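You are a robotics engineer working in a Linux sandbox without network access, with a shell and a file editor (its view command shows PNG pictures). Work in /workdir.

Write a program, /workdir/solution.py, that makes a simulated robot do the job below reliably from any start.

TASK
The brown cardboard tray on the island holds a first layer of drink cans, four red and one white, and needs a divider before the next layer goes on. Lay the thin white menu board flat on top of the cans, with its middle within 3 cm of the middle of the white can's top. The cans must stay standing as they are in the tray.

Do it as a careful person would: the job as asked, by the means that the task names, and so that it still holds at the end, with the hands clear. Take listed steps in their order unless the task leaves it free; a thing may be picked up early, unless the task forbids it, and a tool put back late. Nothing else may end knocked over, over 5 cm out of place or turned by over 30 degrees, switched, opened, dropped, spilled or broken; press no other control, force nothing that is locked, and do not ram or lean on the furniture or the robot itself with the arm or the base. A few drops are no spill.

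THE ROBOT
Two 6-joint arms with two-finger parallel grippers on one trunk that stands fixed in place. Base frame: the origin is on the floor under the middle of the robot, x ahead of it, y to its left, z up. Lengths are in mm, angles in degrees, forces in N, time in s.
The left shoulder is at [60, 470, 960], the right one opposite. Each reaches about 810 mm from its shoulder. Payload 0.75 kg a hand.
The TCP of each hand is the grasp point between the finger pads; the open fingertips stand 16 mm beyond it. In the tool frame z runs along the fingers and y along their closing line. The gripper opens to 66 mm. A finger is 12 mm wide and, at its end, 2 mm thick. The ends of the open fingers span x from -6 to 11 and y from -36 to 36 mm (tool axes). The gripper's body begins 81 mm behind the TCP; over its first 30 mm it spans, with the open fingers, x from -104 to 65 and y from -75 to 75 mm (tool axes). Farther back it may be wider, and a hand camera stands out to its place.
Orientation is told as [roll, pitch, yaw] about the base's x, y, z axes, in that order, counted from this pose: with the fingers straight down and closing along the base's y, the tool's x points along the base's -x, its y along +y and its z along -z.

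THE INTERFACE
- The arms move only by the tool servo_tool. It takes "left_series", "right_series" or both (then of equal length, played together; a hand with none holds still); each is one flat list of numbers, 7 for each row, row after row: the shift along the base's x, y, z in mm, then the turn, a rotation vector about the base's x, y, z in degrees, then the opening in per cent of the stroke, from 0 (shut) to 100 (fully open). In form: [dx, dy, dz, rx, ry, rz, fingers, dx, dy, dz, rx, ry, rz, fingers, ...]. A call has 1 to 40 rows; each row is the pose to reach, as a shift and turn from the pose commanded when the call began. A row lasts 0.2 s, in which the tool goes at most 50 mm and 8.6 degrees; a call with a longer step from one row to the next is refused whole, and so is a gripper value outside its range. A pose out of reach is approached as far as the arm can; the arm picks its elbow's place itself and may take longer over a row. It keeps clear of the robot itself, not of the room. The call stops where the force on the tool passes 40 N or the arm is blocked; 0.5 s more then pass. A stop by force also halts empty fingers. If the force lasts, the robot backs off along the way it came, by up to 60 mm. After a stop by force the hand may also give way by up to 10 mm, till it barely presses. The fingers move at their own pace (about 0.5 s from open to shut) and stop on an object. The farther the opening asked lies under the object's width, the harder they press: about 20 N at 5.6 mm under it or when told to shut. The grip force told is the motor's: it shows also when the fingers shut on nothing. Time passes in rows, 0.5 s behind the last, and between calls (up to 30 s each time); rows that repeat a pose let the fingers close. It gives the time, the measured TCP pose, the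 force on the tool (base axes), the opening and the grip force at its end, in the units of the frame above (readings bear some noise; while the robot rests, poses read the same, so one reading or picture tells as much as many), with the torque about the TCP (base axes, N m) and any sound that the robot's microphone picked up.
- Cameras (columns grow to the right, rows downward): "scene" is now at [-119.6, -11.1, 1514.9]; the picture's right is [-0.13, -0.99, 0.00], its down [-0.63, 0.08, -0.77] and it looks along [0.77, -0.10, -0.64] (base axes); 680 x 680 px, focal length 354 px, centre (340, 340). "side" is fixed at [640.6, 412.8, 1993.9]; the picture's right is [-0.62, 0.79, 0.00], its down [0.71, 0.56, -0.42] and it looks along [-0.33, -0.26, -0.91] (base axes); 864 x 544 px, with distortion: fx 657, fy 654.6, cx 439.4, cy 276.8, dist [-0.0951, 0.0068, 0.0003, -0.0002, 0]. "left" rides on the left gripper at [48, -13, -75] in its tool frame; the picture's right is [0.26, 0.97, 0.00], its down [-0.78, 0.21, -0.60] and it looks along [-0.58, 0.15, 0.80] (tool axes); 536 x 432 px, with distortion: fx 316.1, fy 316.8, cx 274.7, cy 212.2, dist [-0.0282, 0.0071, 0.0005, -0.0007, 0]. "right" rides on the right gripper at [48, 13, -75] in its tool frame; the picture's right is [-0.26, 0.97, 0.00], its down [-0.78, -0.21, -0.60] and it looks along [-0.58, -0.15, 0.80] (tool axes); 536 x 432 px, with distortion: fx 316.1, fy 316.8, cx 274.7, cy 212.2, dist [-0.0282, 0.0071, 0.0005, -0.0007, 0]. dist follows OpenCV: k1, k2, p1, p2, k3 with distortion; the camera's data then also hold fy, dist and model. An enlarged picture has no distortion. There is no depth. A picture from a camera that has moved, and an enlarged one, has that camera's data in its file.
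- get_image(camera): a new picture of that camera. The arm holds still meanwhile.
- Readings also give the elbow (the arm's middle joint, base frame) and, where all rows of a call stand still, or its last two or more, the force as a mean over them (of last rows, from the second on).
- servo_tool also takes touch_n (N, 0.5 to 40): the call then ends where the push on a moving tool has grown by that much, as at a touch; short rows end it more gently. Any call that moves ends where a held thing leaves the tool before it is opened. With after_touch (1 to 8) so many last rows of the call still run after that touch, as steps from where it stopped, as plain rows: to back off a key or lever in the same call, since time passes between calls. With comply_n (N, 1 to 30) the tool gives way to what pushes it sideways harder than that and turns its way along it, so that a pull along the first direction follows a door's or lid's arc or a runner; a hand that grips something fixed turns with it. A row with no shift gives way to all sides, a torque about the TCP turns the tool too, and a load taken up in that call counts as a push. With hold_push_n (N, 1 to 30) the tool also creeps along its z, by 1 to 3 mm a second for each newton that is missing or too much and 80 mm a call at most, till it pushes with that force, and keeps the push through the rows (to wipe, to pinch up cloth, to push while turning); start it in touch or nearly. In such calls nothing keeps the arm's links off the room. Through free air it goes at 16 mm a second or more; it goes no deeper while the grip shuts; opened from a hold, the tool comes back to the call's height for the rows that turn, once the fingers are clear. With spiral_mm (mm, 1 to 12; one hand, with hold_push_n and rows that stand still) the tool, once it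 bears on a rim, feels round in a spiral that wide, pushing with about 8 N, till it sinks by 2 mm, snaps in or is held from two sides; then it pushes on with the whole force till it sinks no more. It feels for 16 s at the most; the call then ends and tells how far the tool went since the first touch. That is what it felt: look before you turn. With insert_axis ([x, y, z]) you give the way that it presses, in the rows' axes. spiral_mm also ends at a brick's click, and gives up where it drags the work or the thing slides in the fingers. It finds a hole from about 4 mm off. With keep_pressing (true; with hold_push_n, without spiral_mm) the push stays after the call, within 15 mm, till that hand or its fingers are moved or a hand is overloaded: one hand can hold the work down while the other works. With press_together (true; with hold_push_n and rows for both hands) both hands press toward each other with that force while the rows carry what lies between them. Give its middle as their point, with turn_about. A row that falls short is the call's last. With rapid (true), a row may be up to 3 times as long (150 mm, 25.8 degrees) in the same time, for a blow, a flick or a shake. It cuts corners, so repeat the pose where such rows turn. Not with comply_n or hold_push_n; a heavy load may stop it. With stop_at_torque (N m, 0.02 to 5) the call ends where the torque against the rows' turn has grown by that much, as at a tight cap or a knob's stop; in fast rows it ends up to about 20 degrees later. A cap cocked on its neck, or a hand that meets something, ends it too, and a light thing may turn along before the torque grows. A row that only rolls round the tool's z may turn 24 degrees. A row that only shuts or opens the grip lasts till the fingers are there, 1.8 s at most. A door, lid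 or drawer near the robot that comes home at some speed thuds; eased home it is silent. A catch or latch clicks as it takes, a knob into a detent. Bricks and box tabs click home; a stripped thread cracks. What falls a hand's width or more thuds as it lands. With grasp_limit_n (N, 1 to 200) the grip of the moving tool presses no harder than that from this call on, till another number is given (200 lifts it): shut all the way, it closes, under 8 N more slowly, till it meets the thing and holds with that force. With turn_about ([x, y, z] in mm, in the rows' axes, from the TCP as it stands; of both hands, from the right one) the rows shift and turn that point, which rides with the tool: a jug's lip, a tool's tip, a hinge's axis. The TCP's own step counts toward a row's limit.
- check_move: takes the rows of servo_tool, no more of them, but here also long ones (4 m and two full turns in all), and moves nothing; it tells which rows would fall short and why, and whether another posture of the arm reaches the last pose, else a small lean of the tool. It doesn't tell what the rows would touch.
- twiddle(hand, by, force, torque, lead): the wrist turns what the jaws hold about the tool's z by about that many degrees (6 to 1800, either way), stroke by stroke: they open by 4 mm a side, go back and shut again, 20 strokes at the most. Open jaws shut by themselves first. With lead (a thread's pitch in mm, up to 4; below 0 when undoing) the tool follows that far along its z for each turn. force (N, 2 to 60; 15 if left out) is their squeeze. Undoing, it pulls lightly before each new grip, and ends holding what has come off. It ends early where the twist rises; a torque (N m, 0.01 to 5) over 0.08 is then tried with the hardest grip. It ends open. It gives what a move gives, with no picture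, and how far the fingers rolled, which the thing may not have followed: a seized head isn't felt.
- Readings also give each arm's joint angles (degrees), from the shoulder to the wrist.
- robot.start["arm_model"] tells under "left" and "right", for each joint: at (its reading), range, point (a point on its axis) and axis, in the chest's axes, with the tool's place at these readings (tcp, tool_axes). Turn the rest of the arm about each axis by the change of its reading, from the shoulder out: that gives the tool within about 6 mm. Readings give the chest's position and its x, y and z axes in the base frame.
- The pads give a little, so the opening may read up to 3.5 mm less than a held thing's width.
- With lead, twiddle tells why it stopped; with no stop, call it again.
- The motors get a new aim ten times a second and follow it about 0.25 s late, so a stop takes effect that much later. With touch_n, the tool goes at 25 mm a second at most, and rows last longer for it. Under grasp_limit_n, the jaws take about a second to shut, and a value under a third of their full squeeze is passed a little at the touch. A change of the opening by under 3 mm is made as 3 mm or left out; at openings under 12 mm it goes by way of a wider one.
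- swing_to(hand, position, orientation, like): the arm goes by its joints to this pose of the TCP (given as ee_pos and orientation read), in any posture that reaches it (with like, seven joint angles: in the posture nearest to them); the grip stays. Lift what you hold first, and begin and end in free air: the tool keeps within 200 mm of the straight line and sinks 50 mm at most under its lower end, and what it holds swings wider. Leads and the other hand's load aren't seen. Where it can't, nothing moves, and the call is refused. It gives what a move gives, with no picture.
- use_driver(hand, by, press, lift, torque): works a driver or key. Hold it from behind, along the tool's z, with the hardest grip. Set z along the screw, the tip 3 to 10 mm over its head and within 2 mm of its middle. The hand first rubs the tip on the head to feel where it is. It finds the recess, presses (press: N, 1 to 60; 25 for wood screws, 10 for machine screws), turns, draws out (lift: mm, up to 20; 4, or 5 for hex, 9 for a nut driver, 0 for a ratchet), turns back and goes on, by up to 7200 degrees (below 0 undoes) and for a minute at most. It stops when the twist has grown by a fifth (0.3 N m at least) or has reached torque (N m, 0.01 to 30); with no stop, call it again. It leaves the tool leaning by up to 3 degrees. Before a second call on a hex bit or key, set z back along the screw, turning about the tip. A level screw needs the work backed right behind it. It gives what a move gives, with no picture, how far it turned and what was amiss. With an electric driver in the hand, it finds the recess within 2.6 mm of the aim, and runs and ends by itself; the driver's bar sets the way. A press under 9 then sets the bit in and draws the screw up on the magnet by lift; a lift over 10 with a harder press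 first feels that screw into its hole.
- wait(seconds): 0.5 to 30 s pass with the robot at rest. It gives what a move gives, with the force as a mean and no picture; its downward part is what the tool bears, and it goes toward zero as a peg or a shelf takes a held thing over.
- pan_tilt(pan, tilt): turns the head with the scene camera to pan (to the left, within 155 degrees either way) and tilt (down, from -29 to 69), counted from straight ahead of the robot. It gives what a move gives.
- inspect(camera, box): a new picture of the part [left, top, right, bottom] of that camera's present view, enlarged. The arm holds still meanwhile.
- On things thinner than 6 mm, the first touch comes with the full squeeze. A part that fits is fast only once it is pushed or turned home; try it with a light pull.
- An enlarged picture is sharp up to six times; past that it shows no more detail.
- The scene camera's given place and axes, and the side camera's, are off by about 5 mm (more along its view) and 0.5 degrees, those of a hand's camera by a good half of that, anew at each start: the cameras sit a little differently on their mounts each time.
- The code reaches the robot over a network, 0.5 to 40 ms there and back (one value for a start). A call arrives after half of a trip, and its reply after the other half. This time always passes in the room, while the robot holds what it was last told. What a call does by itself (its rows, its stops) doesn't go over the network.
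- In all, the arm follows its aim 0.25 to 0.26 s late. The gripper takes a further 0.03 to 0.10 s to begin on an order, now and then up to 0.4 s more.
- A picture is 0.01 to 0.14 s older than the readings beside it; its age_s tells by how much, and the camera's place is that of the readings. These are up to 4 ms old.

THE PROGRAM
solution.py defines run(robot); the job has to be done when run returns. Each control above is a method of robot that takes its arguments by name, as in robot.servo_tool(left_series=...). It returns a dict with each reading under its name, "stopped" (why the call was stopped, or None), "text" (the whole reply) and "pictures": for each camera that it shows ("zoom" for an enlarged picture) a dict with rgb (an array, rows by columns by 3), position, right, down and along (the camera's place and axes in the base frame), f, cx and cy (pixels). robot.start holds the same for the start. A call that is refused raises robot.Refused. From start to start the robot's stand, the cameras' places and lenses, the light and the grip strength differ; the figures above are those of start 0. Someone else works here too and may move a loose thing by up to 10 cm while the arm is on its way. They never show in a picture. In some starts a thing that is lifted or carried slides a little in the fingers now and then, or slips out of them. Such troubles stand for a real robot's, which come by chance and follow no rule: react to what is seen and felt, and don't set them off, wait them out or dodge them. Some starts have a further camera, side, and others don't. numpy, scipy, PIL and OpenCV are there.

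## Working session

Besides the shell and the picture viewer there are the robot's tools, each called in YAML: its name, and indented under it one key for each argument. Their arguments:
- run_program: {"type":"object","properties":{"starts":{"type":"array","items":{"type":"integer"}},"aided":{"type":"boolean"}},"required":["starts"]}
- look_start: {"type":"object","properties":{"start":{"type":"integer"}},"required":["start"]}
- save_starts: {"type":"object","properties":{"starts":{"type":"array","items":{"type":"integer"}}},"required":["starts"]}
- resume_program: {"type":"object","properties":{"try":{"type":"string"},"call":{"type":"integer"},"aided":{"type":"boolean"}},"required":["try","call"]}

Start 0 reads:
time: 0.0
left_ee_pos: [272.1, 636.2, 1149.7]
left_orientation: [-1.0, 1.3, 0.0]
left_contact_force: [0.4, 0.5, -0.3]
left_torque: [-0.01, 0.0, 0.01]
left_width: 65.9
left_finger_force: 0.1
left_joint angles: [-38.1, -13.6, 0.0, 87.5, 0.0, 107.9, -38.2]
left_elbow: [50.0, 462.1, 1266.1]
right_ee_pos: [303.9, -181.8, 1156.6]
right_orientation: [-0.3, 0.3, 0.0]
right_contact_force: [-0.1, -0.3, -0.3]
right_torque: [-0.08, 0.03, -0.01]
right_width: 65.9
right_finger_force: 0.0
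right_joint angles: [49.7, 7.6, 0.0, 61.5, 0.1, 111.3, 49.7]
right_elbow: [123.9, -395.1, 1249.0]
chest position: [0.1, -0.1, 960.0]
chest axes: [[1.0, 0.0, 0.0], [0.0, 1.0, 0.0], [0.0, 0.0, 1.0]]
head pan, tilt: [-7.3, 39.4]
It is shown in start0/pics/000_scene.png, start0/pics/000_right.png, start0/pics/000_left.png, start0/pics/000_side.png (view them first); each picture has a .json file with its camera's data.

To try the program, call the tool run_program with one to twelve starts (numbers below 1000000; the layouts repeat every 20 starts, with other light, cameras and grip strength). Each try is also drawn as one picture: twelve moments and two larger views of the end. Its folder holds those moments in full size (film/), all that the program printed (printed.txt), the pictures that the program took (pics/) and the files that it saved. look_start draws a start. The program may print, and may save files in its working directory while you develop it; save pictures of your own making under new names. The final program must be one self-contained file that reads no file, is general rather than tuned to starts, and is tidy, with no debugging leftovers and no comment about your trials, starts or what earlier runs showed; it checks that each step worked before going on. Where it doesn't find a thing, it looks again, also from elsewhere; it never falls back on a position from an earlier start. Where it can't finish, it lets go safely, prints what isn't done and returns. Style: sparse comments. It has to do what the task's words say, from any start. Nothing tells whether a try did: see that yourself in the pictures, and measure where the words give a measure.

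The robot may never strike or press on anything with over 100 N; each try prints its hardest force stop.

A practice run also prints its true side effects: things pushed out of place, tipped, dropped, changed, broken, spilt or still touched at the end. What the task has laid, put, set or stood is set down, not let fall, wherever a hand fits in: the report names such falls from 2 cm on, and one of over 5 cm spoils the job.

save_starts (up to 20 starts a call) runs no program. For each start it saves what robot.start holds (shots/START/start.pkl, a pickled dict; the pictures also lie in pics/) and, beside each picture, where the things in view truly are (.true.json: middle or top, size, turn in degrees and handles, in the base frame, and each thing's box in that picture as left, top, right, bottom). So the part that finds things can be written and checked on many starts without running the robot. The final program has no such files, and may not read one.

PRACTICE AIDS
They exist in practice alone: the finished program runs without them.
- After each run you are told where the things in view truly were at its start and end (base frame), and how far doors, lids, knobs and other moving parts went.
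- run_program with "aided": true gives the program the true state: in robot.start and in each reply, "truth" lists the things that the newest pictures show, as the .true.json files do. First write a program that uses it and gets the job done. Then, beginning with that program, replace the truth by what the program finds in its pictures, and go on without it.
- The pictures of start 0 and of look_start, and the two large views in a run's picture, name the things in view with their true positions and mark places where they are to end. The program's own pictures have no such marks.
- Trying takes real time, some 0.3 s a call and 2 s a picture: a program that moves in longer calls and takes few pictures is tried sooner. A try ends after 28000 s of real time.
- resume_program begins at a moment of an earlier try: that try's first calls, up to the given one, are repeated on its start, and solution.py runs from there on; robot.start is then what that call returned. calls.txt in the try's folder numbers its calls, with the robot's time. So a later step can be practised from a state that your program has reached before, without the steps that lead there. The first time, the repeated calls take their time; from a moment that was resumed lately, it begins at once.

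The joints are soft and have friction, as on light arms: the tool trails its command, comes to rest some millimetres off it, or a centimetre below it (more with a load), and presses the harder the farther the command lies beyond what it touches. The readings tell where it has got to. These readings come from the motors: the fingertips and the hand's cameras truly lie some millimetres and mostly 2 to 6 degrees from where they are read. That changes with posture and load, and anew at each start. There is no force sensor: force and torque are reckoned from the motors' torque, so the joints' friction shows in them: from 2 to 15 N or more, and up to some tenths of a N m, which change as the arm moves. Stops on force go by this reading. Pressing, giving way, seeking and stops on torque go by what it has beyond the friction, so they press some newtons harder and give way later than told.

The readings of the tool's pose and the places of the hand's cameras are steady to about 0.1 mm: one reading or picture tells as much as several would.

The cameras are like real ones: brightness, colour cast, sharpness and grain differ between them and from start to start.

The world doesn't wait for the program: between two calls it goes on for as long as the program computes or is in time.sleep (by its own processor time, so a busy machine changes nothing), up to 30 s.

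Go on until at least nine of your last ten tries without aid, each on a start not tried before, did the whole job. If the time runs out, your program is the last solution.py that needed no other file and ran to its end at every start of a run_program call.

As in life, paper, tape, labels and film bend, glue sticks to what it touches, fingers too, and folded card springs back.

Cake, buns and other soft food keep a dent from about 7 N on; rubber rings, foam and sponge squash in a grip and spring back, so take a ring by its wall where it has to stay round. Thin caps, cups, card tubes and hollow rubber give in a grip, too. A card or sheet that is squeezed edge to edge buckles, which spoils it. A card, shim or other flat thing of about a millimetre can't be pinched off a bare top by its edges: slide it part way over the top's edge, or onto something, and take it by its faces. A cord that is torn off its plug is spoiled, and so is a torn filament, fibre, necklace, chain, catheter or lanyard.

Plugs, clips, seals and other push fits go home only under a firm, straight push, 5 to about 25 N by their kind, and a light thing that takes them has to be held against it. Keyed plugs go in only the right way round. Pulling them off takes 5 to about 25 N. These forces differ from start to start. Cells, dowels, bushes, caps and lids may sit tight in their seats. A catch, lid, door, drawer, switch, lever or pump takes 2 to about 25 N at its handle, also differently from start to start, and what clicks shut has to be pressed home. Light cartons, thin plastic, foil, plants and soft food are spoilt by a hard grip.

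```bash
cd /workdir; ls -laR . | head -50; cat start0/pics/*.json; nproc; python3 -c "import cv2,scipy,numpy;print(cv2.__version__,scipy.__version__,numpy.__version__)"
```

```text
.:
total 16
drwxr-xr-x  4 agent agent 4096 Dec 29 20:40 .
drwxr-xr-x 22 root  root  4096 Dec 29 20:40 ..
drwxr-xr-x  2 agent agent 4096 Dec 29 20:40 pics
drwxr-xr-x  3 agent agent 4096 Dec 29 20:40 start0

./pics:
total 8
drwxr-xr-x 2 agent agent 4096 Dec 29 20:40 .
drwxr-xr-x 4 agent agent 4096 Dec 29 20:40 ..

./start0:
total 12
drwxr-xr-x 3 agent agent 4096 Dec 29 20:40 .
drwxr-xr-x 4 agent agent 4096 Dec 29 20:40 ..
drwxr-xr-x 2 agent agent 4096 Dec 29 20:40 pics

./start0/pics:
total 2104
drwxr-xr-x 2 agent agent   4096 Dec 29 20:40 .
drwxr-xr-x 3 agent agent   4096 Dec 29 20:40 ..
-rw-r--r-- 1 agent agent    276 Jan  1  1970 000_left.json
-rw-r--r-- 1 agent agent 287467 Jan  1  1970 000_left.png
-rw-r--r-- 1 agent agent    277 Jan  1  1970 000_right.json
-rw-r--r-- 1 agent agent 327693 Jan  1  1970 000_right.png
-rw-r--r-- 1 agent agent    196 Jan  1  1970 000_scene.json
-rw-r--r-- 1 agent agent 728177 Jan  1  1970 000_scene.png
-rw-r--r-- 1 agent agent    274 Jan  1  1970 000_side.json
-rw-r--r-- 1 agent agent 774269 Jan  1  1970 000_side.png
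{"position": [226.1, 624.1, 1225.9], "right": [-0.2575, 0.9663, -0.0108], "down": [0.7887, 0.2166, 0.5754], "along": [0.5583, 0.1397, -0.8178], "f": 316.1, "cx": 274.7, "cy": 212.2, "fy": 316.8, "dist": [-0.0282, 0.0071, 0.0005, -0.0007, 0], "model": "radial", "age_s": 0.049}{"position": [255.8, -168.6, 1231.5], "right": [0.2543, 0.9671, -0.006], "down": [0.7793, -0.2012, 0.5935], "along": [0.5728, -0.1556, -0.8049], "f": 316.1, "cx": 274.7, "cy": 212.2, "fy": 316.8, "dist": [-0.0282, 0.0071, 0.0005, -0.0007, 0], "model": "radial", "age_s": 0.036}{"position": [-119.6, -11.1, 1514.9], "right": [-0.1264, -0.992, 0.0], "down": [-0.6302, 0.0803, -0.7723], "along": [0.7661, -0.0976, -0.6353], "f": 353.6, "cx": 340.0, "cy": 340.0, "age_s": 0.03}{"position": [640.6, 412.8, 1993.9], "right": [-0.6183, 0.786, 0.0], "down": [0.7123, 0.5604, -0.4226], "along": [-0.3322, -0.2613, -0.9063], "f": 657.0, "cx": 439.4, "cy": 276.8, "fy": 654.6, "dist": [-0.0951, 0.0068, 0.0003, -0.0002, 0], "model": "radial", "age_s": 0.049}2
4.12.0 1.16.1 2.3.5
```

View /workdir/start0/pics/000_scene.png

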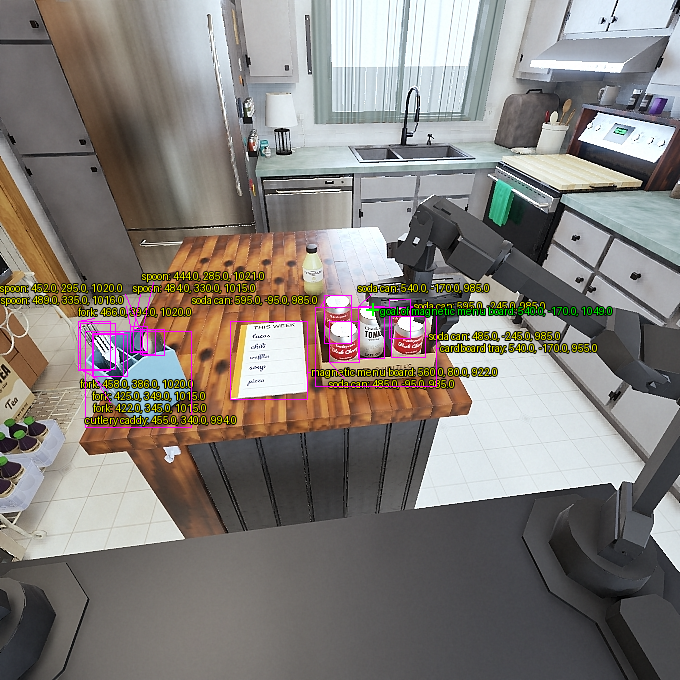

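View /workdir/start0/pics/000_right.png

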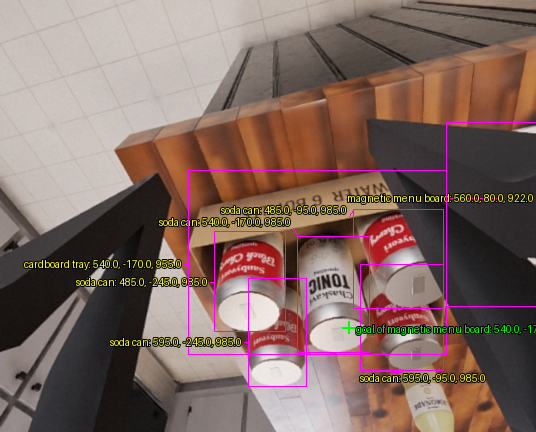

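View /workdir/start0/pics/000_left.png

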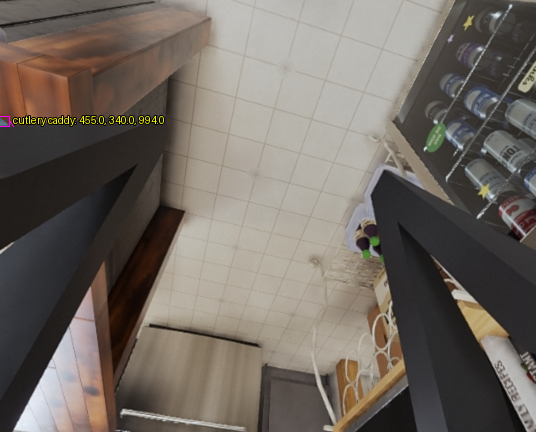

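View /workdir/start0/pics/000_side.png

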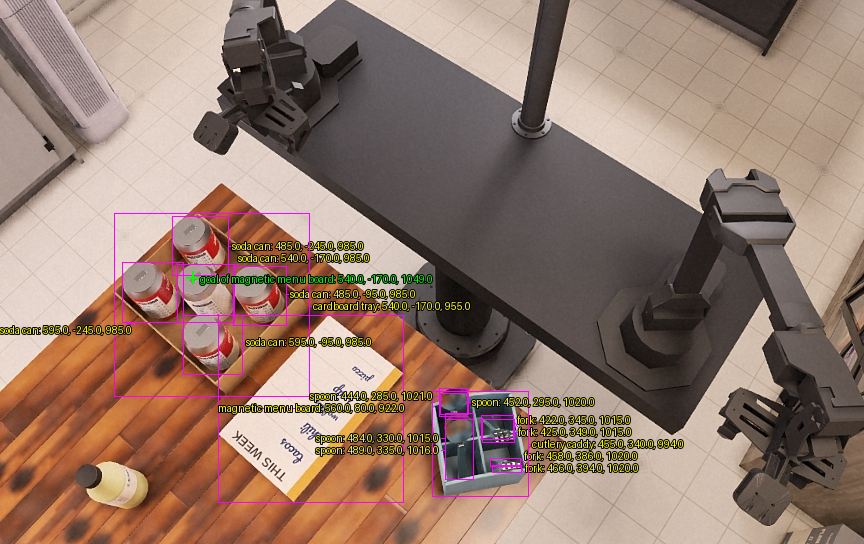

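save_starts:
  starts: [0,1,2,3,4,5,6,7,8,9,10,11,12,13,14,15,16,17,18,19]

```text
shots/0: start.pkl, pics/000_scene.true.json, pics/000_right.true.json, pics/000_left.true.json, pics/000_side.true.json
shots/1: start.pkl, pics/000_scene.true.json, pics/000_right.true.json, pics/000_left.true.json, pics/000_side.true.json
shots/2: start.pkl, pics/000_scene.true.json, pics/000_right.true.json, pics/000_left.true.json, pics/000_side.true.json
shots/3: start.pkl, pics/000_scene.true.json, pics/000_right.true.json, pics/000_left.true.json, pics/000_side.true.json
shots/4: start.pkl, pics/000_scene.true.json, pics/000_right.true.json, pics/000_left.true.json, pics/000_side.true.json
shots/5: start.pkl, pics/000_scene.true.json, pics/000_right.true.json, pics/000_left.true.json, pics/000_side.true.json
shots/6: start.pkl, pics/000_scene.true.json, pics/000_right.true.json, pics/000_left.true.json, pics/000_side.true.json
shots/7: start.pkl, pics/000_scene.true.json, pics/000_right.true.json, pics/000_left.true.json, pics/000_side.true.json
shots/8: start.pkl, pics/000_scene.true.json, pics/000_right.true.json, pics/000_left.true.json, pics/000_side.true.json
shots/9: start.pkl, pics/000_scene.true.json, pics/000_right.true.json, pics/000_left.true.json, pics/000_side.true.json
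shots/10: start.pkl, pics/000_scene.true.json, pics/000_right.true.json, pics/000_left.true.json, pics/000_side.true.json
shots/11: start.pkl, pics/000_scene.true.json, pics/000_right.true.json, pics/000_left.true.json, pics/000_side.true.json
shots/12: start.pkl, pics/000_scene.true.json, pics/000_right.true.json, pics/000_left.true.json, pics/000_side.true.json
shots/13: start.pkl, pics/000_scene.true.json, pics/000_right.true.json, pics/000_left.true.json, pics/000_side.true.json
shots/14: start.pkl, pics/000_scene.true.json, pics/000_right.true.json, pics/000_left.true.json, pics/000_side.true.json
shots/15: start.pkl, pics/000_scene.true.json, pics/000_right.true.json, pics/000_left.true.json, pics/000_side.true.json
shots/16: start.pkl, pics/000_scene.true.json, pics/000_right.true.json, pics/000_left.true.json, pics/000_side.true.json
shots/17: start.pkl, pics/000_scene.true.json, pics/000_right.true.json, pics/000_left.true.json, pics/000_side.true.json
shots/18: start.pkl, pics/000_scene.true.json, pics/000_right.true.json, pics/000_left.true.json, pics/000_side.true.json
shots/19: start.pkl, pics/000_scene.true.json, pics/000_right.true.json, pics/000_left.true.json, pics/000_side.true.json
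```

```bash
cd /workdir; ls shots/0/pics; cat shots/0/pics/000_scene.true.json; python3 -c "
import pickle
s=pickle.load(open('shots/0/start.pkl','rb'))
for k,v in s.items():
    if k=='pictures':
        for c,p in v.items(): print(c,{a:(b if a!='rgb' else b.shape) for a,b in p.items()})
    else: print(k,repr(v))
"
```

```text
000_left.json
000_left.png
000_left.true.json
000_right.json
000_right.png
000_right.true.json
000_scene.json
000_scene.png
000_scene.true.json
000_side.json
000_side.png
000_side.true.json
{"time_s": 0.0, "things": [{"name": "magnetic menu board", "centre": [560.0, 80.0, 922.0], "size": [170.0, 270.0, 4.0], "yaw": -90.0, "tilt": 0, "foot_top_z": [920.0, 924.0], "box": [230, 321, 307, 399]}, {"name": "soda can", "centre": [540.0, -170.0, 985.0], "size": [66.0, 66.0, 122.0], "yaw": -90.0, "tilt": 0, "foot_top_z": [924.0, 1046.0], "box": [358, 306, 384, 358]}, {"name": "soda can", "centre": [485.0, -245.0, 985.0], "size": [66.0, 66.0, 122.0], "yaw": -90.0, "tilt": 0, "foot_top_z": [924.0, 1046.0], "box": [391, 316, 425, 357]}, {"name": "soda can", "centre": [485.0, -95.0, 985.0], "size": [66.0, 66.0, 122.0], "yaw": -90.0, "tilt": 0, "foot_top_z": [924.0, 1046.0], "box": [329, 321, 359, 362]}, {"name": "cardboard tray", "centre": [540.0, -170.0, 955.0], "size": [260.0, 200.0, 70.0], "yaw": -90.0, "tilt": 0, "foot_top_z": [920.0, 990.0], "box": [315, 307, 436, 386]}, {"name": "fork", "centre": [466.0, 394.0, 1020.0], "size": [190.0, 25.0, 4.0], "yaw": 47.0, "tilt": 83, "foot_top_z": [926.0, 1115.0], "box": [78, 321, 110, 370]}, {"name": "fork", "centre": [458.0, 386.0, 1020.0], "size": [190.0, 25.0, 4.0], "yaw": 48.0, "tilt": 78, "foot_top_z": [926.0, 1113.0], "box": [80, 323, 115, 369]}, {"name": "soda can", "centre": [595.0, -245.0, 985.0], "size":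 [66.0, 66.0, 122.0], "yaw": -90.0, "tilt": 0, "foot_top_z": [924.0, 1046.0], "box": [389, 299, 410, 338]}, {"name": "soda can", "centre": [595.0, -95.0, 985.0], "size": [66.0, 66.0, 122.0], "yaw": -90.0, "tilt": 0, "foot_top_z": [924.0, 1046.0], "box": [324, 295, 351, 343]}, {"name": "fork", "centre": [425.0, 349.0, 1015.0], "size": [190.0, 25.0, 4.0], "yaw": 48.0, "tilt": 68, "foot_top_z": [926.0, 1104.0], "box": [92, 333, 123, 376]}, {"name": "fork", "centre": [422.0, 345.0, 1015.0], "size": [190.0, 25.0, 4.0], "yaw": 48.0, "tilt": 68, "foot_top_z": [926.0, 1104.0], "box": [93, 334, 127, 376]}, {"name": "spoon", "centre": [489.0, 335.0, 1016.0], "size": [191.0, 40.0, 8.0], "yaw": -132.0, "tilt": 110, "foot_top_z": [925.0, 1107.0], "box": [130, 326, 147, 352]}, {"name": "cutlery caddy", "centre": [455.0, 340.0, 994.0], "size": [120.0, 120.0, 148.0], "yaw": -42.0, "tilt": 0, "foot_top_z": [920.0, 1068.0], "box": [85, 331, 191, 427]}, {"name": "spoon", "centre": [484.0, 330.0, 1015.0], "size": [191.0, 40.0, 8.0], "yaw": -132.0, "tilt": 112, "foot_top_z": [925.0, 1105.0], "box": [133, 329, 147, 351]}, {"name": "spoon", "centre": [452.0, 295.0, 1020.0], "size": [191.0, 40.0, 8.0], "yaw": -132.0, "tilt": 98, "foot_top_z": [925.0, 1115.0], "box": [140, 329, 155, 354]}, {"name": "spoon", "centre": [444.0, 285.0, 1021.0], "size": [191.0, 40.0, 8.0], "yaw": -132.0, "tilt": 94, "foot_top_z": [926.0, 1116.0], "box": [142, 329, 164, 355]}]}stopped None
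text 'time: 0.0\nleft_ee_pos: [272.1, 636.2, 1149.7]\nleft_orientation: [-1.0, 1.3, 0.0]\nleft_contact_force: [0.4, 0.5, -0.3]\nleft_torque: [-0.01, 0.0, 0.01]\nleft_width: 65.9\nleft_finger_force: 0.1\nleft_joint angles: [-38.1, -13.6, 0.0, 87.5, 0.0, 107.9, -38.2]\nleft_elbow: [50.0, 462.1, 1266.1]\nright_ee_pos: [303.9, -181.8, 1156.6]\nright_orientation: [-0.3, 0.3, 0.0]\nright_contact_force: [-0.1, -0.3, -0.3]\nright_torque: [-0.08, 0.03, -0.01]\nright_width: 65.9\nright_finger_force: 0.0\nright_joint angles: [49.7, 7.6, 0.0, 61.5, 0.1, 111.3, 49.7]\nright_elbow: [123.9, -395.1, 1249.0]\nchest position: [0.1, -0.1, 960.0]\nchest axes: [[1.0, 0.0, 0.0], [0.0, 1.0, 0.0], [0.0, 0.0, 1.0]]\nhead pan, tilt: [-7.3, 39.4]'
time 0.0
left_ee_pos [272.1, 636.2, 1149.7]
left_orientation [-1.0, 1.3, 0.0]
left_contact_force [0.4, 0.5, -0.3]
left_torque [-0.01, 0.0, 0.01]
left_width 65.9
left_finger_force 0.1
left_joint angles [-38.1, -13.6, 0.0, 87.5, 0.0, 107.9, -38.2]
left_elbow [50.0, 462.1, 1266.1]
right_ee_pos [303.9, -181.8, 1156.6]
right_orientation [-0.3, 0.3, 0.0]
right_contact_force [-0.1, -0.3, -0.3]
right_torque [-0.08, 0.03, -0.01]
right_width 65.9
right_finger_force 0.0
right_joint angles [49.7, 7.6, 0.0, 61.5, 0.1, 111.3, 49.7]
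right_elbow [123.9, -395.1, 1249.0]
chest position [0.1, -0.1, 960.0]
chest axes [[1.0, 0.0, 0.0], [0.0, 1.0, 0.0], [0.0, 0.0, 1.0]]
head pan, tilt [-7.3, 39.4]
scene {'position': array([-119.6,  -11.1, 1514.9]), 'right': array([-0.1264, -0.992 ,  0.    ]), 'down': array([-0.6302,  0.0803, -0.7723]), 'along': array([ 0.7661, -0.0976, -0.6353]), 'f': 353.6, 'cx': 340.0, 'cy': 340.0, 'age_s': 0.03, 'rgb': (680, 680, 3)}
right {'position': array([ 255.8, -168.6, 1231.5]), 'right': array([ 0.2543,  0.9671, -0.006 ]), 'down': array([ 0.7793, -0.2012,  0.5935]), 'along': array([ 0.5728, -0.1556, -0.8049]), 'f': 316.1, 'cx': 274.7, 'cy': 212.2, 'fy': 316.8, 'dist': array([-0.0282,  0.0071,  0.0005, -0.0007,  0.    ]), 'model': 'radial', 'age_s': 0.036, 'rgb': (432, 536, 3)}
left {'position': array([ 226.1,  624.1, 1225.9]), 'right': array([-0.2575,  0.9663, -0.0108]), 'down': array([0.7887, 0.2166, 0.5754]), 'along': array([ 0.5583,  0.1397, -0.8178]), 'f': 316.1, 'cx': 274.7, 'cy': 212.2, 'fy': 316.8, 'dist': array([-0.0282,  0.0071,  0.0005, -0.0007,  0.    ]), 'model': 'radial', 'age_s': 0.049, 'rgb': (432, 536, 3)}
side {'position': array([ 640.6,  412.8, 1993.9]), 'right': array([-0.6183,  0.786 ,  0.    ]), 'down': array([ 0.7123,  0.5604, -0.4226]), 'along': array([-0.3322, -0.2613, -0.9063]), 'f': 657.0, 'cx': 439.4, 'cy': 276.8, 'fy': 654.6, 'dist': array([-0.0951,  0.0068,  0.0003, -0.0002,  0.    ]), 'model': 'radial', 'age_s': 0.049, 'rgb': (544, 864, 3)}
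arm_model {'left': {'at': [-38.12, -13.65, 0.0, 87.47, -0.02, 107.86, -38.17], 'range': [[-175.0, 175.0], [-104.0, 70.0], [0.0, 0.0], [2.0, 178.0], [-175.0, 175.0], [-105.0, 126.0], [-175.0, 175.0]], 'point': [[60.0, 470.0, -48.1], [60.0, 470.0, 0.0], [60.0, 470.0, 0.0], [49.8, 462.0, 305.6], [200.9, 580.6, 361.3], [276.5, 639.9, 389.2], [274.1, 638.0, 284.5]], 'axis': [[0.0, 0.0, -1.0], [-0.6173, 0.7867, 0.0], [0.0, 0.0, 0.0], [-0.6173, 0.7867, 0.0], [-0.7555, -0.5929, -0.2787], [-0.6174, 0.7867, 0.0003], [0.0232, 0.0178, 0.9996]], 'slides': [False, False, False, False, False, False, False], 'tcp': [271.9, 636.3, 189.5], 'tool_axes': [[-0.9997, 0.0001, 0.0224], [-0.0003, 0.9998, -0.0178], [-0.0224, -0.0178, -0.9996]]}, 'right': {'at': [49.72, 7.63, 0.0, 61.54, 0.09, 111.3, 49.7], 'range': [[-175.0, 175.0], [-104.0, 70.0], [0.0, 0.0], [2.0, 178.0], [-175.0, 175.0], [-105.0, 126.0], [-175.0, 175.0]], 'point': [[60.0, -470.0, -48.0], [60.0, -470.0, 0.0], [60.0, -470.0, 0.0], [123.9, -394.6, 289.4], [244.8, -252.0, 360.5], [305.2, -180.6, 396.1], [304.5, -181.2, 291.4]], 'axis': [[0.0, 0.0, 1.0], [-0.7629, 0.6465, 0.0], [0.0, 0.0, 0.0], [-0.7629, 0.6465, 0.0], [0.6043, 0.7131, 0.3556], [-0.7633, 0.6461, 0.0014], [-0.0065, -0.0054, -1.0]], 'slides': [False, False, False, False, False, False, False], 'tcp': [304.0, -181.7, 196.4], 'tool_axes': [[-1.0, -0.0001, 0.0057], [-0.0002, 1.0, -0.0054], [-0.0057, -0.0054, -1.0]]}}
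```

```bash
cd /workdir; cat > summ.py <<'E'
import json,pickle,glob,sys
for i in range(20):
    s=pickle.load(open(f'shots/{i}/start.pkl','rb'))
    th={}
    for f in glob.glob(f'shots/{i}/pics/*.true.json'):
        for t in json.load(open(f))['things']:
            th[(t['name'],tuple(t['centre']))]=t
    print('==',i,list(s['pictures']),s['left_ee_pos'],s['right_ee_pos'],s['head pan, tilt'],s['pictures']['scene']['position'],s['pictures']['scene']['f'],s['chest position'])
    for k,t in sorted(th.items()):
        if t['name'] in('fork','spoon'): continue
        print('   ',t['name'],t['centre'],t['size'],t['yaw'],t['foot_top_z'])
E
python3 summ.py
python3 -c "
from PIL import Image
for cam,n in (('scene',0),):
  for g in range(4):
    W=Image.new('RGB',(680*3,680*2))
    for j in range(5):
        W.paste(Image.open(f'shots/{g*5+j}/pics/000_scene.png'),(680*(j%3),680*(j//3)))
    W.save(f'pics/m{g}.png')
"
```

```text
== 0 ['scene', 'right', 'left', 'side'] [272.1, 636.2, 1149.7] [303.9, -181.8, 1156.6] [-7.3, 39.4] [-119.6  -11.1 1514.9] 353.6 [0.1, -0.1, 960.0]
    cardboard tray [540.0, -170.0, 955.0] [260.0, 200.0, 70.0] -90.0 [920.0, 990.0]
    cutlery caddy [455.0, 340.0, 994.0] [120.0, 120.0, 148.0] -42.0 [920.0, 1068.0]
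    magnetic menu board [560.0, 80.0, 922.0] [170.0, 270.0, 4.0] -90.0 [920.0, 924.0]
    soda can [485.0, -245.0, 985.0] [66.0, 66.0, 122.0] -90.0 [924.0, 1046.0]
    soda can [485.0, -95.0, 985.0] [66.0, 66.0, 122.0] -90.0 [924.0, 1046.0]
    soda can [540.0, -170.0, 985.0] [66.0, 66.0, 122.0] -90.0 [924.0, 1046.0]
    soda can [595.0, -245.0, 985.0] [66.0, 66.0, 122.0] -90.0 [924.0, 1046.0]
    soda can [595.0, -95.0, 985.0] [66.0, 66.0, 122.0] -90.0 [924.0, 1046.0]
== 1 ['scene', 'right', 'left', 'side'] [237.8, 671.9, 1146.7] [300.7, -469.9, 1158.3] [5.5, 33.1] [-115.4    8.9 1524.9] 351.2 [0.2, 0.3, 960.0]
    cutlery caddy [455.0, 440.0, 994.0] [120.0, 120.0, 148.0] -42.0 [920.0, 1068.0]
    magnetic menu board [560.0, 180.0, 922.0] [170.0, 270.0, 4.0] -90.0 [920.0, 924.0]
    soda can [485.0, -145.0, 985.0] [66.0, 66.0, 122.0] -90.0 [924.0, 1046.0]
    soda can [540.0, -70.0, 985.0] [66.0, 66.0, 122.0] -90.0 [924.0, 1046.0]
== 2 ['scene', 'right', 'left', 'side'] [306.9, 177.8, 1156.2] [279.6, -78.5, 1154.8] [4.3, 37.7] [-117.9    6.6 1517.6] 295.0 [0.2, -0.1, 960.0]
    cardboard tray [490.0, -70.0, 955.0] [260.0, 200.0, 70.0] -90.0 [920.0, 990.0]
    cutlery caddy [405.0, 440.0, 994.0] [120.0, 120.0, 148.0] -42.0 [920.0, 1068.0]
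    magnetic menu board [510.0, 180.0, 922.0] [170.0, 270.0, 4.0] -90.0 [920.0, 924.0]
    soda can [435.0, -145.0, 985.0] [66.0, 66.0, 122.0] -90.0 [924.0, 1046.0]
    soda can [435.0, 5.0, 985.0] [66.0, 66.0, 122.0] -90.0 [924.0, 1046.0]
    soda can [490.0, -70.0, 985.0] [66.0, 66.0, 122.0] -90.0 [924.0, 1046.0]
    soda can [545.0, -145.0, 985.0] [66.0, 66.0, 122.0] -90.0 [924.0, 1046.0]
    soda can [545.0, 5.0, 985.0] [66.0, 66.0, 122.0] -90.0 [924.0, 1046.0]
== 3 ['scene', 'right', 'left', 'side'] [260.0, 128.8, 1155.7] [266.8, -115.1, 1155.7] [0.7, 40.5] [-1.1970e+02  1.1000e+00  1.5132e+03] 343.7 [-0.2, 0.1, 960.1]
    cardboard tray [440.0, -120.0, 955.0] [260.0, 200.0, 70.0] -90.0 [920.0, 990.0]
    cutlery caddy [355.0, 390.0, 994.0] [120.0, 120.0, 148.0] -42.0 [920.0, 1068.0]
    magnetic menu board [460.0, 130.0, 922.0] [170.0, 270.0, 4.0] -90.0 [920.0, 924.0]
    soda can [385.0, -195.0, 985.0] [66.0, 66.0, 122.0] -90.0 [924.0, 1046.0]
    soda can [385.0, -45.0, 985.0] [66.0, 66.0, 122.0] -90.0 [924.0, 1046.0]
    soda can [440.0, -120.0, 985.0] [66.0, 66.0, 122.0] -90.0 [924.0, 1046.0]
    soda can [495.0, -195.0, 985.0] [66.0, 66.0, 122.0] -90.0 [924.0, 1046.0]
    soda can [495.0, -45.0, 985.0] [66.0, 66.0, 122.0] -90.0 [924.0, 1046.0]
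== 4 ['scene', 'right', 'left', 'side'] [267.4, 113.8, 1155.0] [268.2, -112.0, 1156.0] [3.1, 39.9] [-119.4    4.7 1514.1] 302.9 [-0.1, -0.0, 960.2]
    cardboard tray [540.0, -170.0, 955.0] [260.0, 200.0, 70.0] -90.0 [920.0, 990.0]
    cutlery caddy [455.0, 340.0, 994.0] [120.0, 120.0, 148.0] -42.0 [920.0, 1068.0]
    magnetic menu board [560.0, 80.0, 922.0] [170.0, 270.0, 4.0] -90.0 [920.0, 924.0]
    soda can [485.0, -245.0, 985.0] [66.0, 66.0, 122.0] -90.0 [924.0, 1046.0]
    soda can [485.0, -95.0, 985.0] [66.0, 66.0, 122.0] -90.0 [924.0, 1046.0]
    soda can [540.0, -170.0, 985.0] [66.0, 66.0, 122.0] -90.0 [924.0, 1046.0]
    soda can [595.0, -245.0, 985.0] [66.0, 66.0, 122.0] -90.0 [924.0, 1046.0]
    soda can [595.0, -95.0, 985.0] [66.0, 66.0, 122.0] -90.0 [924.0, 1046.0]
== 5 ['scene', 'right', 'left', 'side'] [301.6, 186.2, 1155.7] [279.6, -78.5, 1154.7] [6.5, 35.0] [-116.6   10.4 1521.9] 303.8 [0.1, -0.0, 960.1]
    cardboard tray [540.0, -70.0, 955.0] [260.0, 200.0, 70.0] -90.0 [920.0, 990.0]
    cutlery caddy [455.0, 440.0, 994.0] [120.0, 120.0, 148.0] -42.0 [920.0, 1068.0]
    magnetic menu board [560.0, 180.0, 922.0] [170.0, 270.0, 4.0] -90.0 [920.0, 924.0]
    soda can [485.0, -145.0, 985.0] [66.0, 66.0, 122.0] -90.0 [924.0, 1046.0]
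    soda can [485.0, 5.0, 985.0] [66.0, 66.0, 122.0] -90.0 [924.0, 1046.0]
    soda can [540.0, -70.0, 985.0] [66.0, 66.0, 122.0] -90.0 [924.0, 1046.0]
    soda can [595.0, -145.0, 985.0] [66.0, 66.0, 122.0] -90.0 [924.0, 1046.0]
    soda can [595.0, 5.0, 985.0] [66.0, 66.0, 122.0] -90.0 [924.0, 1046.0]
== 6 ['scene', 'right', 'left', 'side'] [307.9, 176.8, 1155.4] [300.6, -469.6, 1158.0] [6.0, 41.5] [-120.9    9.1 1511.7] 340.6 [-0.0, -0.1, 960.1]
    cardboard tray [490.0, -70.0, 955.0] [260.0, 200.0, 70.0] -90.0 [920.0, 990.0]
    cutlery caddy [405.0, 440.0, 994.0] [120.0, 120.0, 148.0] -42.0 [920.0, 1068.0]
    magnetic menu board [510.0, 180.0, 922.0] [170.0, 270.0, 4.0] -90.0 [920.0, 924.0]
    soda can [435.0, -145.0, 985.0] [66.0, 66.0, 122.0] -90.0 [924.0, 1046.0]
    soda can [435.0, 5.0, 985.0] [66.0, 66.0, 122.0] -90.0 [924.0, 1046.0]
    soda can [490.0, -70.0, 985.0] [66.0, 66.0, 122.0] -90.0 [924.0, 1046.0]
    soda can [545.0, -145.0, 985.0] [66.0, 66.0, 122.0] -90.0 [924.0, 1046.0]
    soda can [545.0, 5.0, 985.0] [66.0, 66.0, 122.0] -90.0 [924.0, 1046.0]
== 7 ['scene', 'right', 'left', 'side'] [264.8, 119.2, 1155.5] [276.7, -88.2, 1155.2] [-1.6, 39.8] [-119.2   -2.5 1514.4] 257.6 [0.0, -0.1, 960.0]
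    cardboard tray [440.0, -120.0, 955.0] [260.0, 200.0, 70.0] -90.0 [920.0, 990.0]
    cutlery caddy [355.0, 390.0, 994.0] [120.0, 120.0, 148.0] -42.0 [920.0, 1068.0]
    magnetic menu board [460.0, 130.0, 922.0] [170.0, 270.0, 4.0] -90.0 [920.0, 924.0]
    soda can [385.0, -195.0, 985.0] [66.0, 66.0, 122.0] -90.0 [924.0, 1046.0]
    soda can [385.0, -45.0, 985.0] [66.0, 66.0, 122.0] -90.0 [924.0, 1046.0]
    soda can [440.0, -120.0, 985.0] [66.0, 66.0, 122.0] -90.0 [924.0, 1046.0]
    soda can [495.0, -195.0, 985.0] [66.0, 66.0, 122.0] -90.0 [924.0, 1046.0]
    soda can [495.0, -45.0, 985.0] [66.0, 66.0, 122.0] -90.0 [924.0, 1046.0]
== 8 ['scene', 'right', 'left', 'side'] [300.4, 469.9, 1157.8] [260.9, -126.6, 1155.8] [-4.5, 39.8] [-119.4   -6.9 1514.3] 324.1 [0.1, 0.1, 959.9]
    cardboard tray [540.0, -170.0, 955.0] [260.0, 200.0, 70.0] -90.0 [920.0, 990.0]
    cutlery caddy [455.0, 340.0, 994.0] [120.0, 120.0, 148.0] -42.0 [920.0, 1068.0]
    magnetic menu board [560.0, 80.0, 922.0] [170.0, 270.0, 4.0] -90.0 [920.0, 924.0]
    soda can [485.0, -245.0, 985.0] [66.0, 66.0, 122.0] -90.0 [924.0, 1046.0]
    soda can [485.0, -95.0, 985.0] [66.0, 66.0, 122.0] -90.0 [924.0, 1046.0]
    soda can [540.0, -170.0, 985.0] [66.0, 66.0, 122.0] -90.0 [924.0, 1046.0]
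    soda can [595.0, -245.0, 985.0] [66.0, 66.0, 122.0] -90.0 [924.0, 1046.0]
    soda can [595.0, -95.0, 985.0] [66.0, 66.0, 122.0] -90.0 [924.0, 1046.0]
== 9 ['scene', 'right', 'left', 'side'] [299.7, 188.8, 1155.8] [300.5, -470.3, 1158.3] [18.2, 43.6] [-126.3   26.6 1508.5] 260.4 [0.0, -0.0, 960.0]
    cardboard tray [540.0, -70.0, 955.0] [260.0, 200.0, 70.0] -90.0 [920.0, 990.0]
    cutlery caddy [455.0, 440.0, 994.0] [120.0, 120.0, 148.0] -42.0 [920.0, 1068.0]
    magnetic menu board [560.0, 180.0, 922.0] [170.0, 270.0, 4.0] -90.0 [920.0, 924.0]
    soda can [485.0, -145.0, 985.0] [66.0, 66.0, 122.0] -90.0 [924.0, 1046.0]
    soda can [485.0, 5.0, 985.0] [66.0, 66.0, 122.0] -90.0 [924.0, 1046.0]
    soda can [540.0, -70.0, 985.0] [66.0, 66.0, 122.0] -90.0 [924.0, 1046.0]
    soda can [595.0, 5.0, 985.0] [66.0, 66.0, 122.0] -90.0 [924.0, 1046.0]
== 10 ['scene', 'right', 'left', 'side'] [304.2, 182.9, 1155.2] [278.8, -80.7, 1154.9] [-0.5, 50.9] [-1.2860e+02 -7.0000e-01  1.4982e+03] 311.3 [-0.0, -0.1, 959.9]
    cardboard tray [490.0, -70.0, 955.0] [260.0, 200.0, 70.0] -90.0 [920.0, 990.0]
    cutlery caddy [405.0, 440.0, 994.0] [120.0, 120.0, 148.0] -42.0 [920.0, 1068.0]
    magnetic menu board [510.0, 180.0, 922.0] [170.0, 270.0, 4.0] -90.0 [920.0, 924.0]
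    soda can [435.0, -145.0, 985.0] [66.0, 66.0, 122.0] -90.0 [924.0, 1046.0]
    soda can [435.0, 5.0, 985.0] [66.0, 66.0, 122.0] -90.0 [924.0, 1046.0]
    soda can [490.0, -70.0, 985.0] [66.0, 66.0, 122.0] -90.0 [924.0, 1046.0]
    soda can [545.0, -145.0, 985.0] [66.0, 66.0, 122.0] -90.0 [924.0, 1046.0]
    soda can [545.0, 5.0, 985.0] [66.0, 66.0, 122.0] -90.0 [924.0, 1046.0]
== 11 ['scene', 'right', 'left', 'side'] [256.7, 135.2, 1155.8] [277.1, -87.7, 1155.1] [12.8, 51.5] [-131.1   17.3 1497.4] 288.7 [-0.1, -0.1, 959.9]
    cardboard tray [440.0, -120.0, 955.0] [260.0, 200.0, 70.0] -90.0 [920.0, 990.0]
    cutlery caddy [355.0, 390.0, 994.0] [120.0, 120.0, 148.0] -42.0 [920.0, 1068.0]
    magnetic menu board [460.0, 130.0, 922.0] [170.0, 270.0, 4.0] -90.0 [920.0, 924.0]
    soda can [385.0, -195.0, 985.0] [66.0, 66.0, 122.0] -90.0 [924.0, 1046.0]
    soda can [385.0, -45.0, 985.0] [66.0, 66.0, 122.0] -90.0 [924.0, 1046.0]
    soda can [440.0, -120.0, 985.0] [66.0, 66.0, 122.0] -90.0 [924.0, 1046.0]
    soda can [495.0, -195.0, 985.0] [66.0, 66.0, 122.0] -90.0 [924.0, 1046.0]
    soda can [495.0, -45.0, 985.0] [66.0, 66.0, 122.0] -90.0 [924.0, 1046.0]
== 12 ['scene', 'right', 'left', 'side'] [307.4, 176.9, 1156.2] [268.9, -108.1, 1155.0] [-1.6, 48.8] [-126.6   -2.3 1501.1] 293.9 [-0.2, 0.1, 960.0]
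    cardboard tray [490.0, -70.0, 955.0] [260.0, 200.0, 70.0] -90.0 [920.0, 990.0]
    cutlery caddy [405.0, 440.0, 994.0] [120.0, 120.0, 148.0] -42.0 [920.0, 1068.0]
    magnetic menu board [510.0, 180.0, 922.0] [170.0, 270.0, 4.0] -90.0 [920.0, 924.0]
    soda can [435.0, -145.0, 985.0] [66.0, 66.0, 122.0] -90.0 [924.0, 1046.0]
    soda can [435.0, 5.0, 985.0] [66.0, 66.0, 122.0] -90.0 [924.0, 1046.0]
    soda can [490.0, -70.0, 985.0] [66.0, 66.0, 122.0] -90.0 [924.0, 1046.0]
    soda can [545.0, -145.0, 985.0] [66.0, 66.0, 122.0] -90.0 [924.0, 1046.0]
    soda can [545.0, 5.0, 985.0] [66.0, 66.0, 122.0] -90.0 [924.0, 1046.0]
== 13 ['scene', 'right', 'left', 'side'] [257.3, 133.5, 1155.3] [278.4, -82.7, 1154.8] [-4.7, 48.8] [-126.8   -6.5 1501.1] 322.8 [0.0, -0.1, 960.0]
    cardboard tray [440.0, -120.0, 955.0] [260.0, 200.0, 70.0] -90.0 [920.0, 990.0]
    cutlery caddy [355.0, 390.0, 994.0] [120.0, 120.0, 148.0] -42.0 [920.0, 1068.0]
    magnetic menu board [460.0, 130.0, 922.0] [170.0, 270.0, 4.0] -90.0 [920.0, 924.0]
    soda can [385.0, -195.0, 985.0] [66.0, 66.0, 122.0] -90.0 [924.0, 1046.0]
    soda can [385.0, -45.0, 985.0] [66.0, 66.0, 122.0] -90.0 [924.0, 1046.0]
    soda can [440.0, -120.0, 985.0] [66.0, 66.0, 122.0] -90.0 [924.0, 1046.0]
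    soda can [495.0, -195.0, 985.0] [66.0, 66.0, 122.0] -90.0 [924.0, 1046.0]
    soda can [495.0, -45.0, 985.0] [66.0, 66.0, 122.0] -90.0 [924.0, 1046.0]
== 14 ['scene', 'right', 'left', 'side'] [275.1, 93.4, 1154.7] [261.1, -126.5, 1156.3] [6.5, 44.2] [-123.1    9.5 1507.6] 285.8 [0.1, -0.0, 959.8]
    cardboard tray [440.0, -120.0, 955.0] [260.0, 200.0, 70.0] -90.0 [920.0, 990.0]
    cutlery caddy [355.0, 390.0, 994.0] [120.0, 120.0, 148.0] -42.0 [920.0, 1068.0]
    magnetic menu board [460.0, 130.0, 922.0] [170.0, 270.0, 4.0] -90.0 [920.0, 924.0]
    soda can [385.0, -195.0, 985.0] [66.0, 66.0, 122.0] -90.0 [924.0, 1046.0]
    soda can [385.0, -45.0, 985.0] [66.0, 66.0, 122.0] -90.0 [924.0, 1046.0]
    soda can [440.0, -120.0, 985.0] [66.0, 66.0, 122.0] -90.0 [924.0, 1046.0]
    soda can [495.0, -195.0, 985.0] [66.0, 66.0, 122.0] -90.0 [924.0, 1046.0]
    soda can [495.0, -45.0, 985.0] [66.0, 66.0, 122.0] -90.0 [924.0, 1046.0]
== 15 ['scene', 'right', 'left', 'side'] [267.9, 113.2, 1155.2] [263.5, -121.5, 1155.3] [9.5, 44.5] [-123.9   13.9 1507.2] 266.0 [-0.2, 0.1, 959.9]
    cardboard tray [440.0, -120.0, 955.0] [260.0, 200.0, 70.0] -90.0 [920.0, 990.0]
    cutlery caddy [355.0, 390.0, 994.0] [120.0, 120.0, 148.0] -42.0 [920.0, 1068.0]
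    magnetic menu board [460.0, 130.0, 922.0] [170.0, 270.0, 4.0] -90.0 [920.0, 924.0]
    soda can [385.0, -195.0, 985.0] [66.0, 66.0, 122.0] -90.0 [924.0, 1046.0]
    soda can [385.0, -45.0, 985.0] [66.0, 66.0, 122.0] -90.0 [924.0, 1046.0]
    soda can [440.0, -120.0, 985.0] [66.0, 66.0, 122.0] -90.0 [924.0, 1046.0]
    soda can [495.0, -195.0, 985.0] [66.0, 66.0, 122.0] -90.0 [924.0, 1046.0]
    soda can [495.0, -45.0, 985.0] [66.0, 66.0, 122.0] -90.0 [924.0, 1046.0]
== 16 ['scene', 'right', 'left', 'side'] [271.8, 101.5, 1155.0] [260.7, -126.5, 1155.4] [5.0, 37.4] [-117.9    7.9 1518. ] 348.6 [-0.1, 0.2, 960.0]
    cardboard tray [440.0, -120.0, 955.0] [260.0, 200.0, 70.0] -90.0 [920.0, 990.0]
    cutlery caddy [355.0, 390.0, 994.0] [120.0, 120.0, 148.0] -42.0 [920.0, 1068.0]
    magnetic menu board [460.0, 130.0, 922.0] [170.0, 270.0, 4.0] -90.0 [920.0, 924.0]
    soda can [385.0, -195.0, 985.0] [66.0, 66.0, 122.0] -90.0 [924.0, 1046.0]
    soda can [385.0, -45.0, 985.0] [66.0, 66.0, 122.0] -90.0 [924.0, 1046.0]
    soda can [440.0, -120.0, 985.0] [66.0, 66.0, 122.0] -90.0 [924.0, 1046.0]
    soda can [495.0, -195.0, 985.0] [66.0, 66.0, 122.0] -90.0 [924.0, 1046.0]
    soda can [495.0, -45.0, 985.0] [66.0, 66.0, 122.0] -90.0 [924.0, 1046.0]
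== 17 ['scene', 'right', 'left', 'side'] [268.6, 110.7, 1155.7] [260.5, -127.7, 1155.8] [4.8, 42.4] [-121.4    7.2 1510.3] 256.7 [0.1, -0.1, 960.1]
    cardboard tray [440.0, -120.0, 955.0] [260.0, 200.0, 70.0] -90.0 [920.0, 990.0]
    cutlery caddy [355.0, 390.0, 994.0] [120.0, 120.0, 148.0] -42.0 [920.0, 1068.0]
    magnetic menu board [460.0, 130.0, 922.0] [170.0, 270.0, 4.0] -90.0 [920.0, 924.0]
    soda can [385.0, -195.0, 985.0] [66.0, 66.0, 122.0] -90.0 [924.0, 1046.0]
    soda can [385.0, -45.0, 985.0] [66.0, 66.0, 122.0] -90.0 [924.0, 1046.0]
    soda can [440.0, -120.0, 985.0] [66.0, 66.0, 122.0] -90.0 [924.0, 1046.0]
    soda can [495.0, -195.0, 985.0] [66.0, 66.0, 122.0] -90.0 [924.0, 1046.0]
    soda can [495.0, -45.0, 985.0] [66.0, 66.0, 122.0] -90.0 [924.0, 1046.0]
== 18 ['scene', 'right', 'left', 'side'] [271.4, 102.3, 1155.1] [276.2, -89.1, 1155.2] [-2.0, 54.9] [-132.9   -2.6 1492.8] 319.5 [0.1, 0.1, 960.0]
    cardboard tray [440.0, -120.0, 955.0] [260.0, 200.0, 70.0] -90.0 [920.0, 990.0]
    cutlery caddy [355.0, 390.0, 994.0] [120.0, 120.0, 148.0] -42.0 [920.0, 1068.0]
    magnetic menu board [460.0, 130.0, 922.0] [170.0, 270.0, 4.0] -90.0 [920.0, 924.0]
    soda can [385.0, -195.0, 985.0] [66.0, 66.0, 122.0] -90.0 [924.0, 1046.0]
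    soda can [385.0, -45.0, 985.0] [66.0, 66.0, 122.0] -90.0 [924.0, 1046.0]
    soda can [440.0, -120.0, 985.0] [66.0, 66.0, 122.0] -90.0 [924.0, 1046.0]
    soda can [495.0, -195.0, 985.0] [66.0, 66.0, 122.0] -90.0 [924.0, 1046.0]
    soda can [495.0, -45.0, 985.0] [66.0, 66.0, 122.0] -90.0 [924.0, 1046.0]
== 19 ['scene', 'right', 'left', 'side'] [267.5, 114.4, 1155.3] [273.9, -96.0, 1155.9] [-2.1, 35.4] [-116.4   -3.3 1521.1] 318.2 [0.0, 0.1, 960.0]
    cardboard tray [440.0, -120.0, 955.0] [260.0, 200.0, 70.0] -90.0 [920.0, 990.0]
    cutlery caddy [355.0, 390.0, 994.0] [120.0, 120.0, 148.0] -42.0 [920.0, 1068.0]
    magnetic menu board [460.0, 130.0, 922.0] [170.0, 270.0, 4.0] -90.0 [920.0, 924.0]
    soda can [385.0, -195.0, 985.0] [66.0, 66.0, 122.0] -90.0 [924.0, 1046.0]
    soda can [385.0, -45.0, 985.0] [66.0, 66.0, 122.0] -90.0 [924.0, 1046.0]
    soda can [440.0, -120.0, 985.0] [66.0, 66.0, 122.0] -90.0 [924.0, 1046.0]
    soda can [495.0, -195.0, 985.0] [66.0, 66.0, 122.0] -90.0 [924.0, 1046.0]
    soda can [495.0, -45.0, 985.0] [66.0, 66.0, 122.0] -90.0 [924.0, 1046.0]
```

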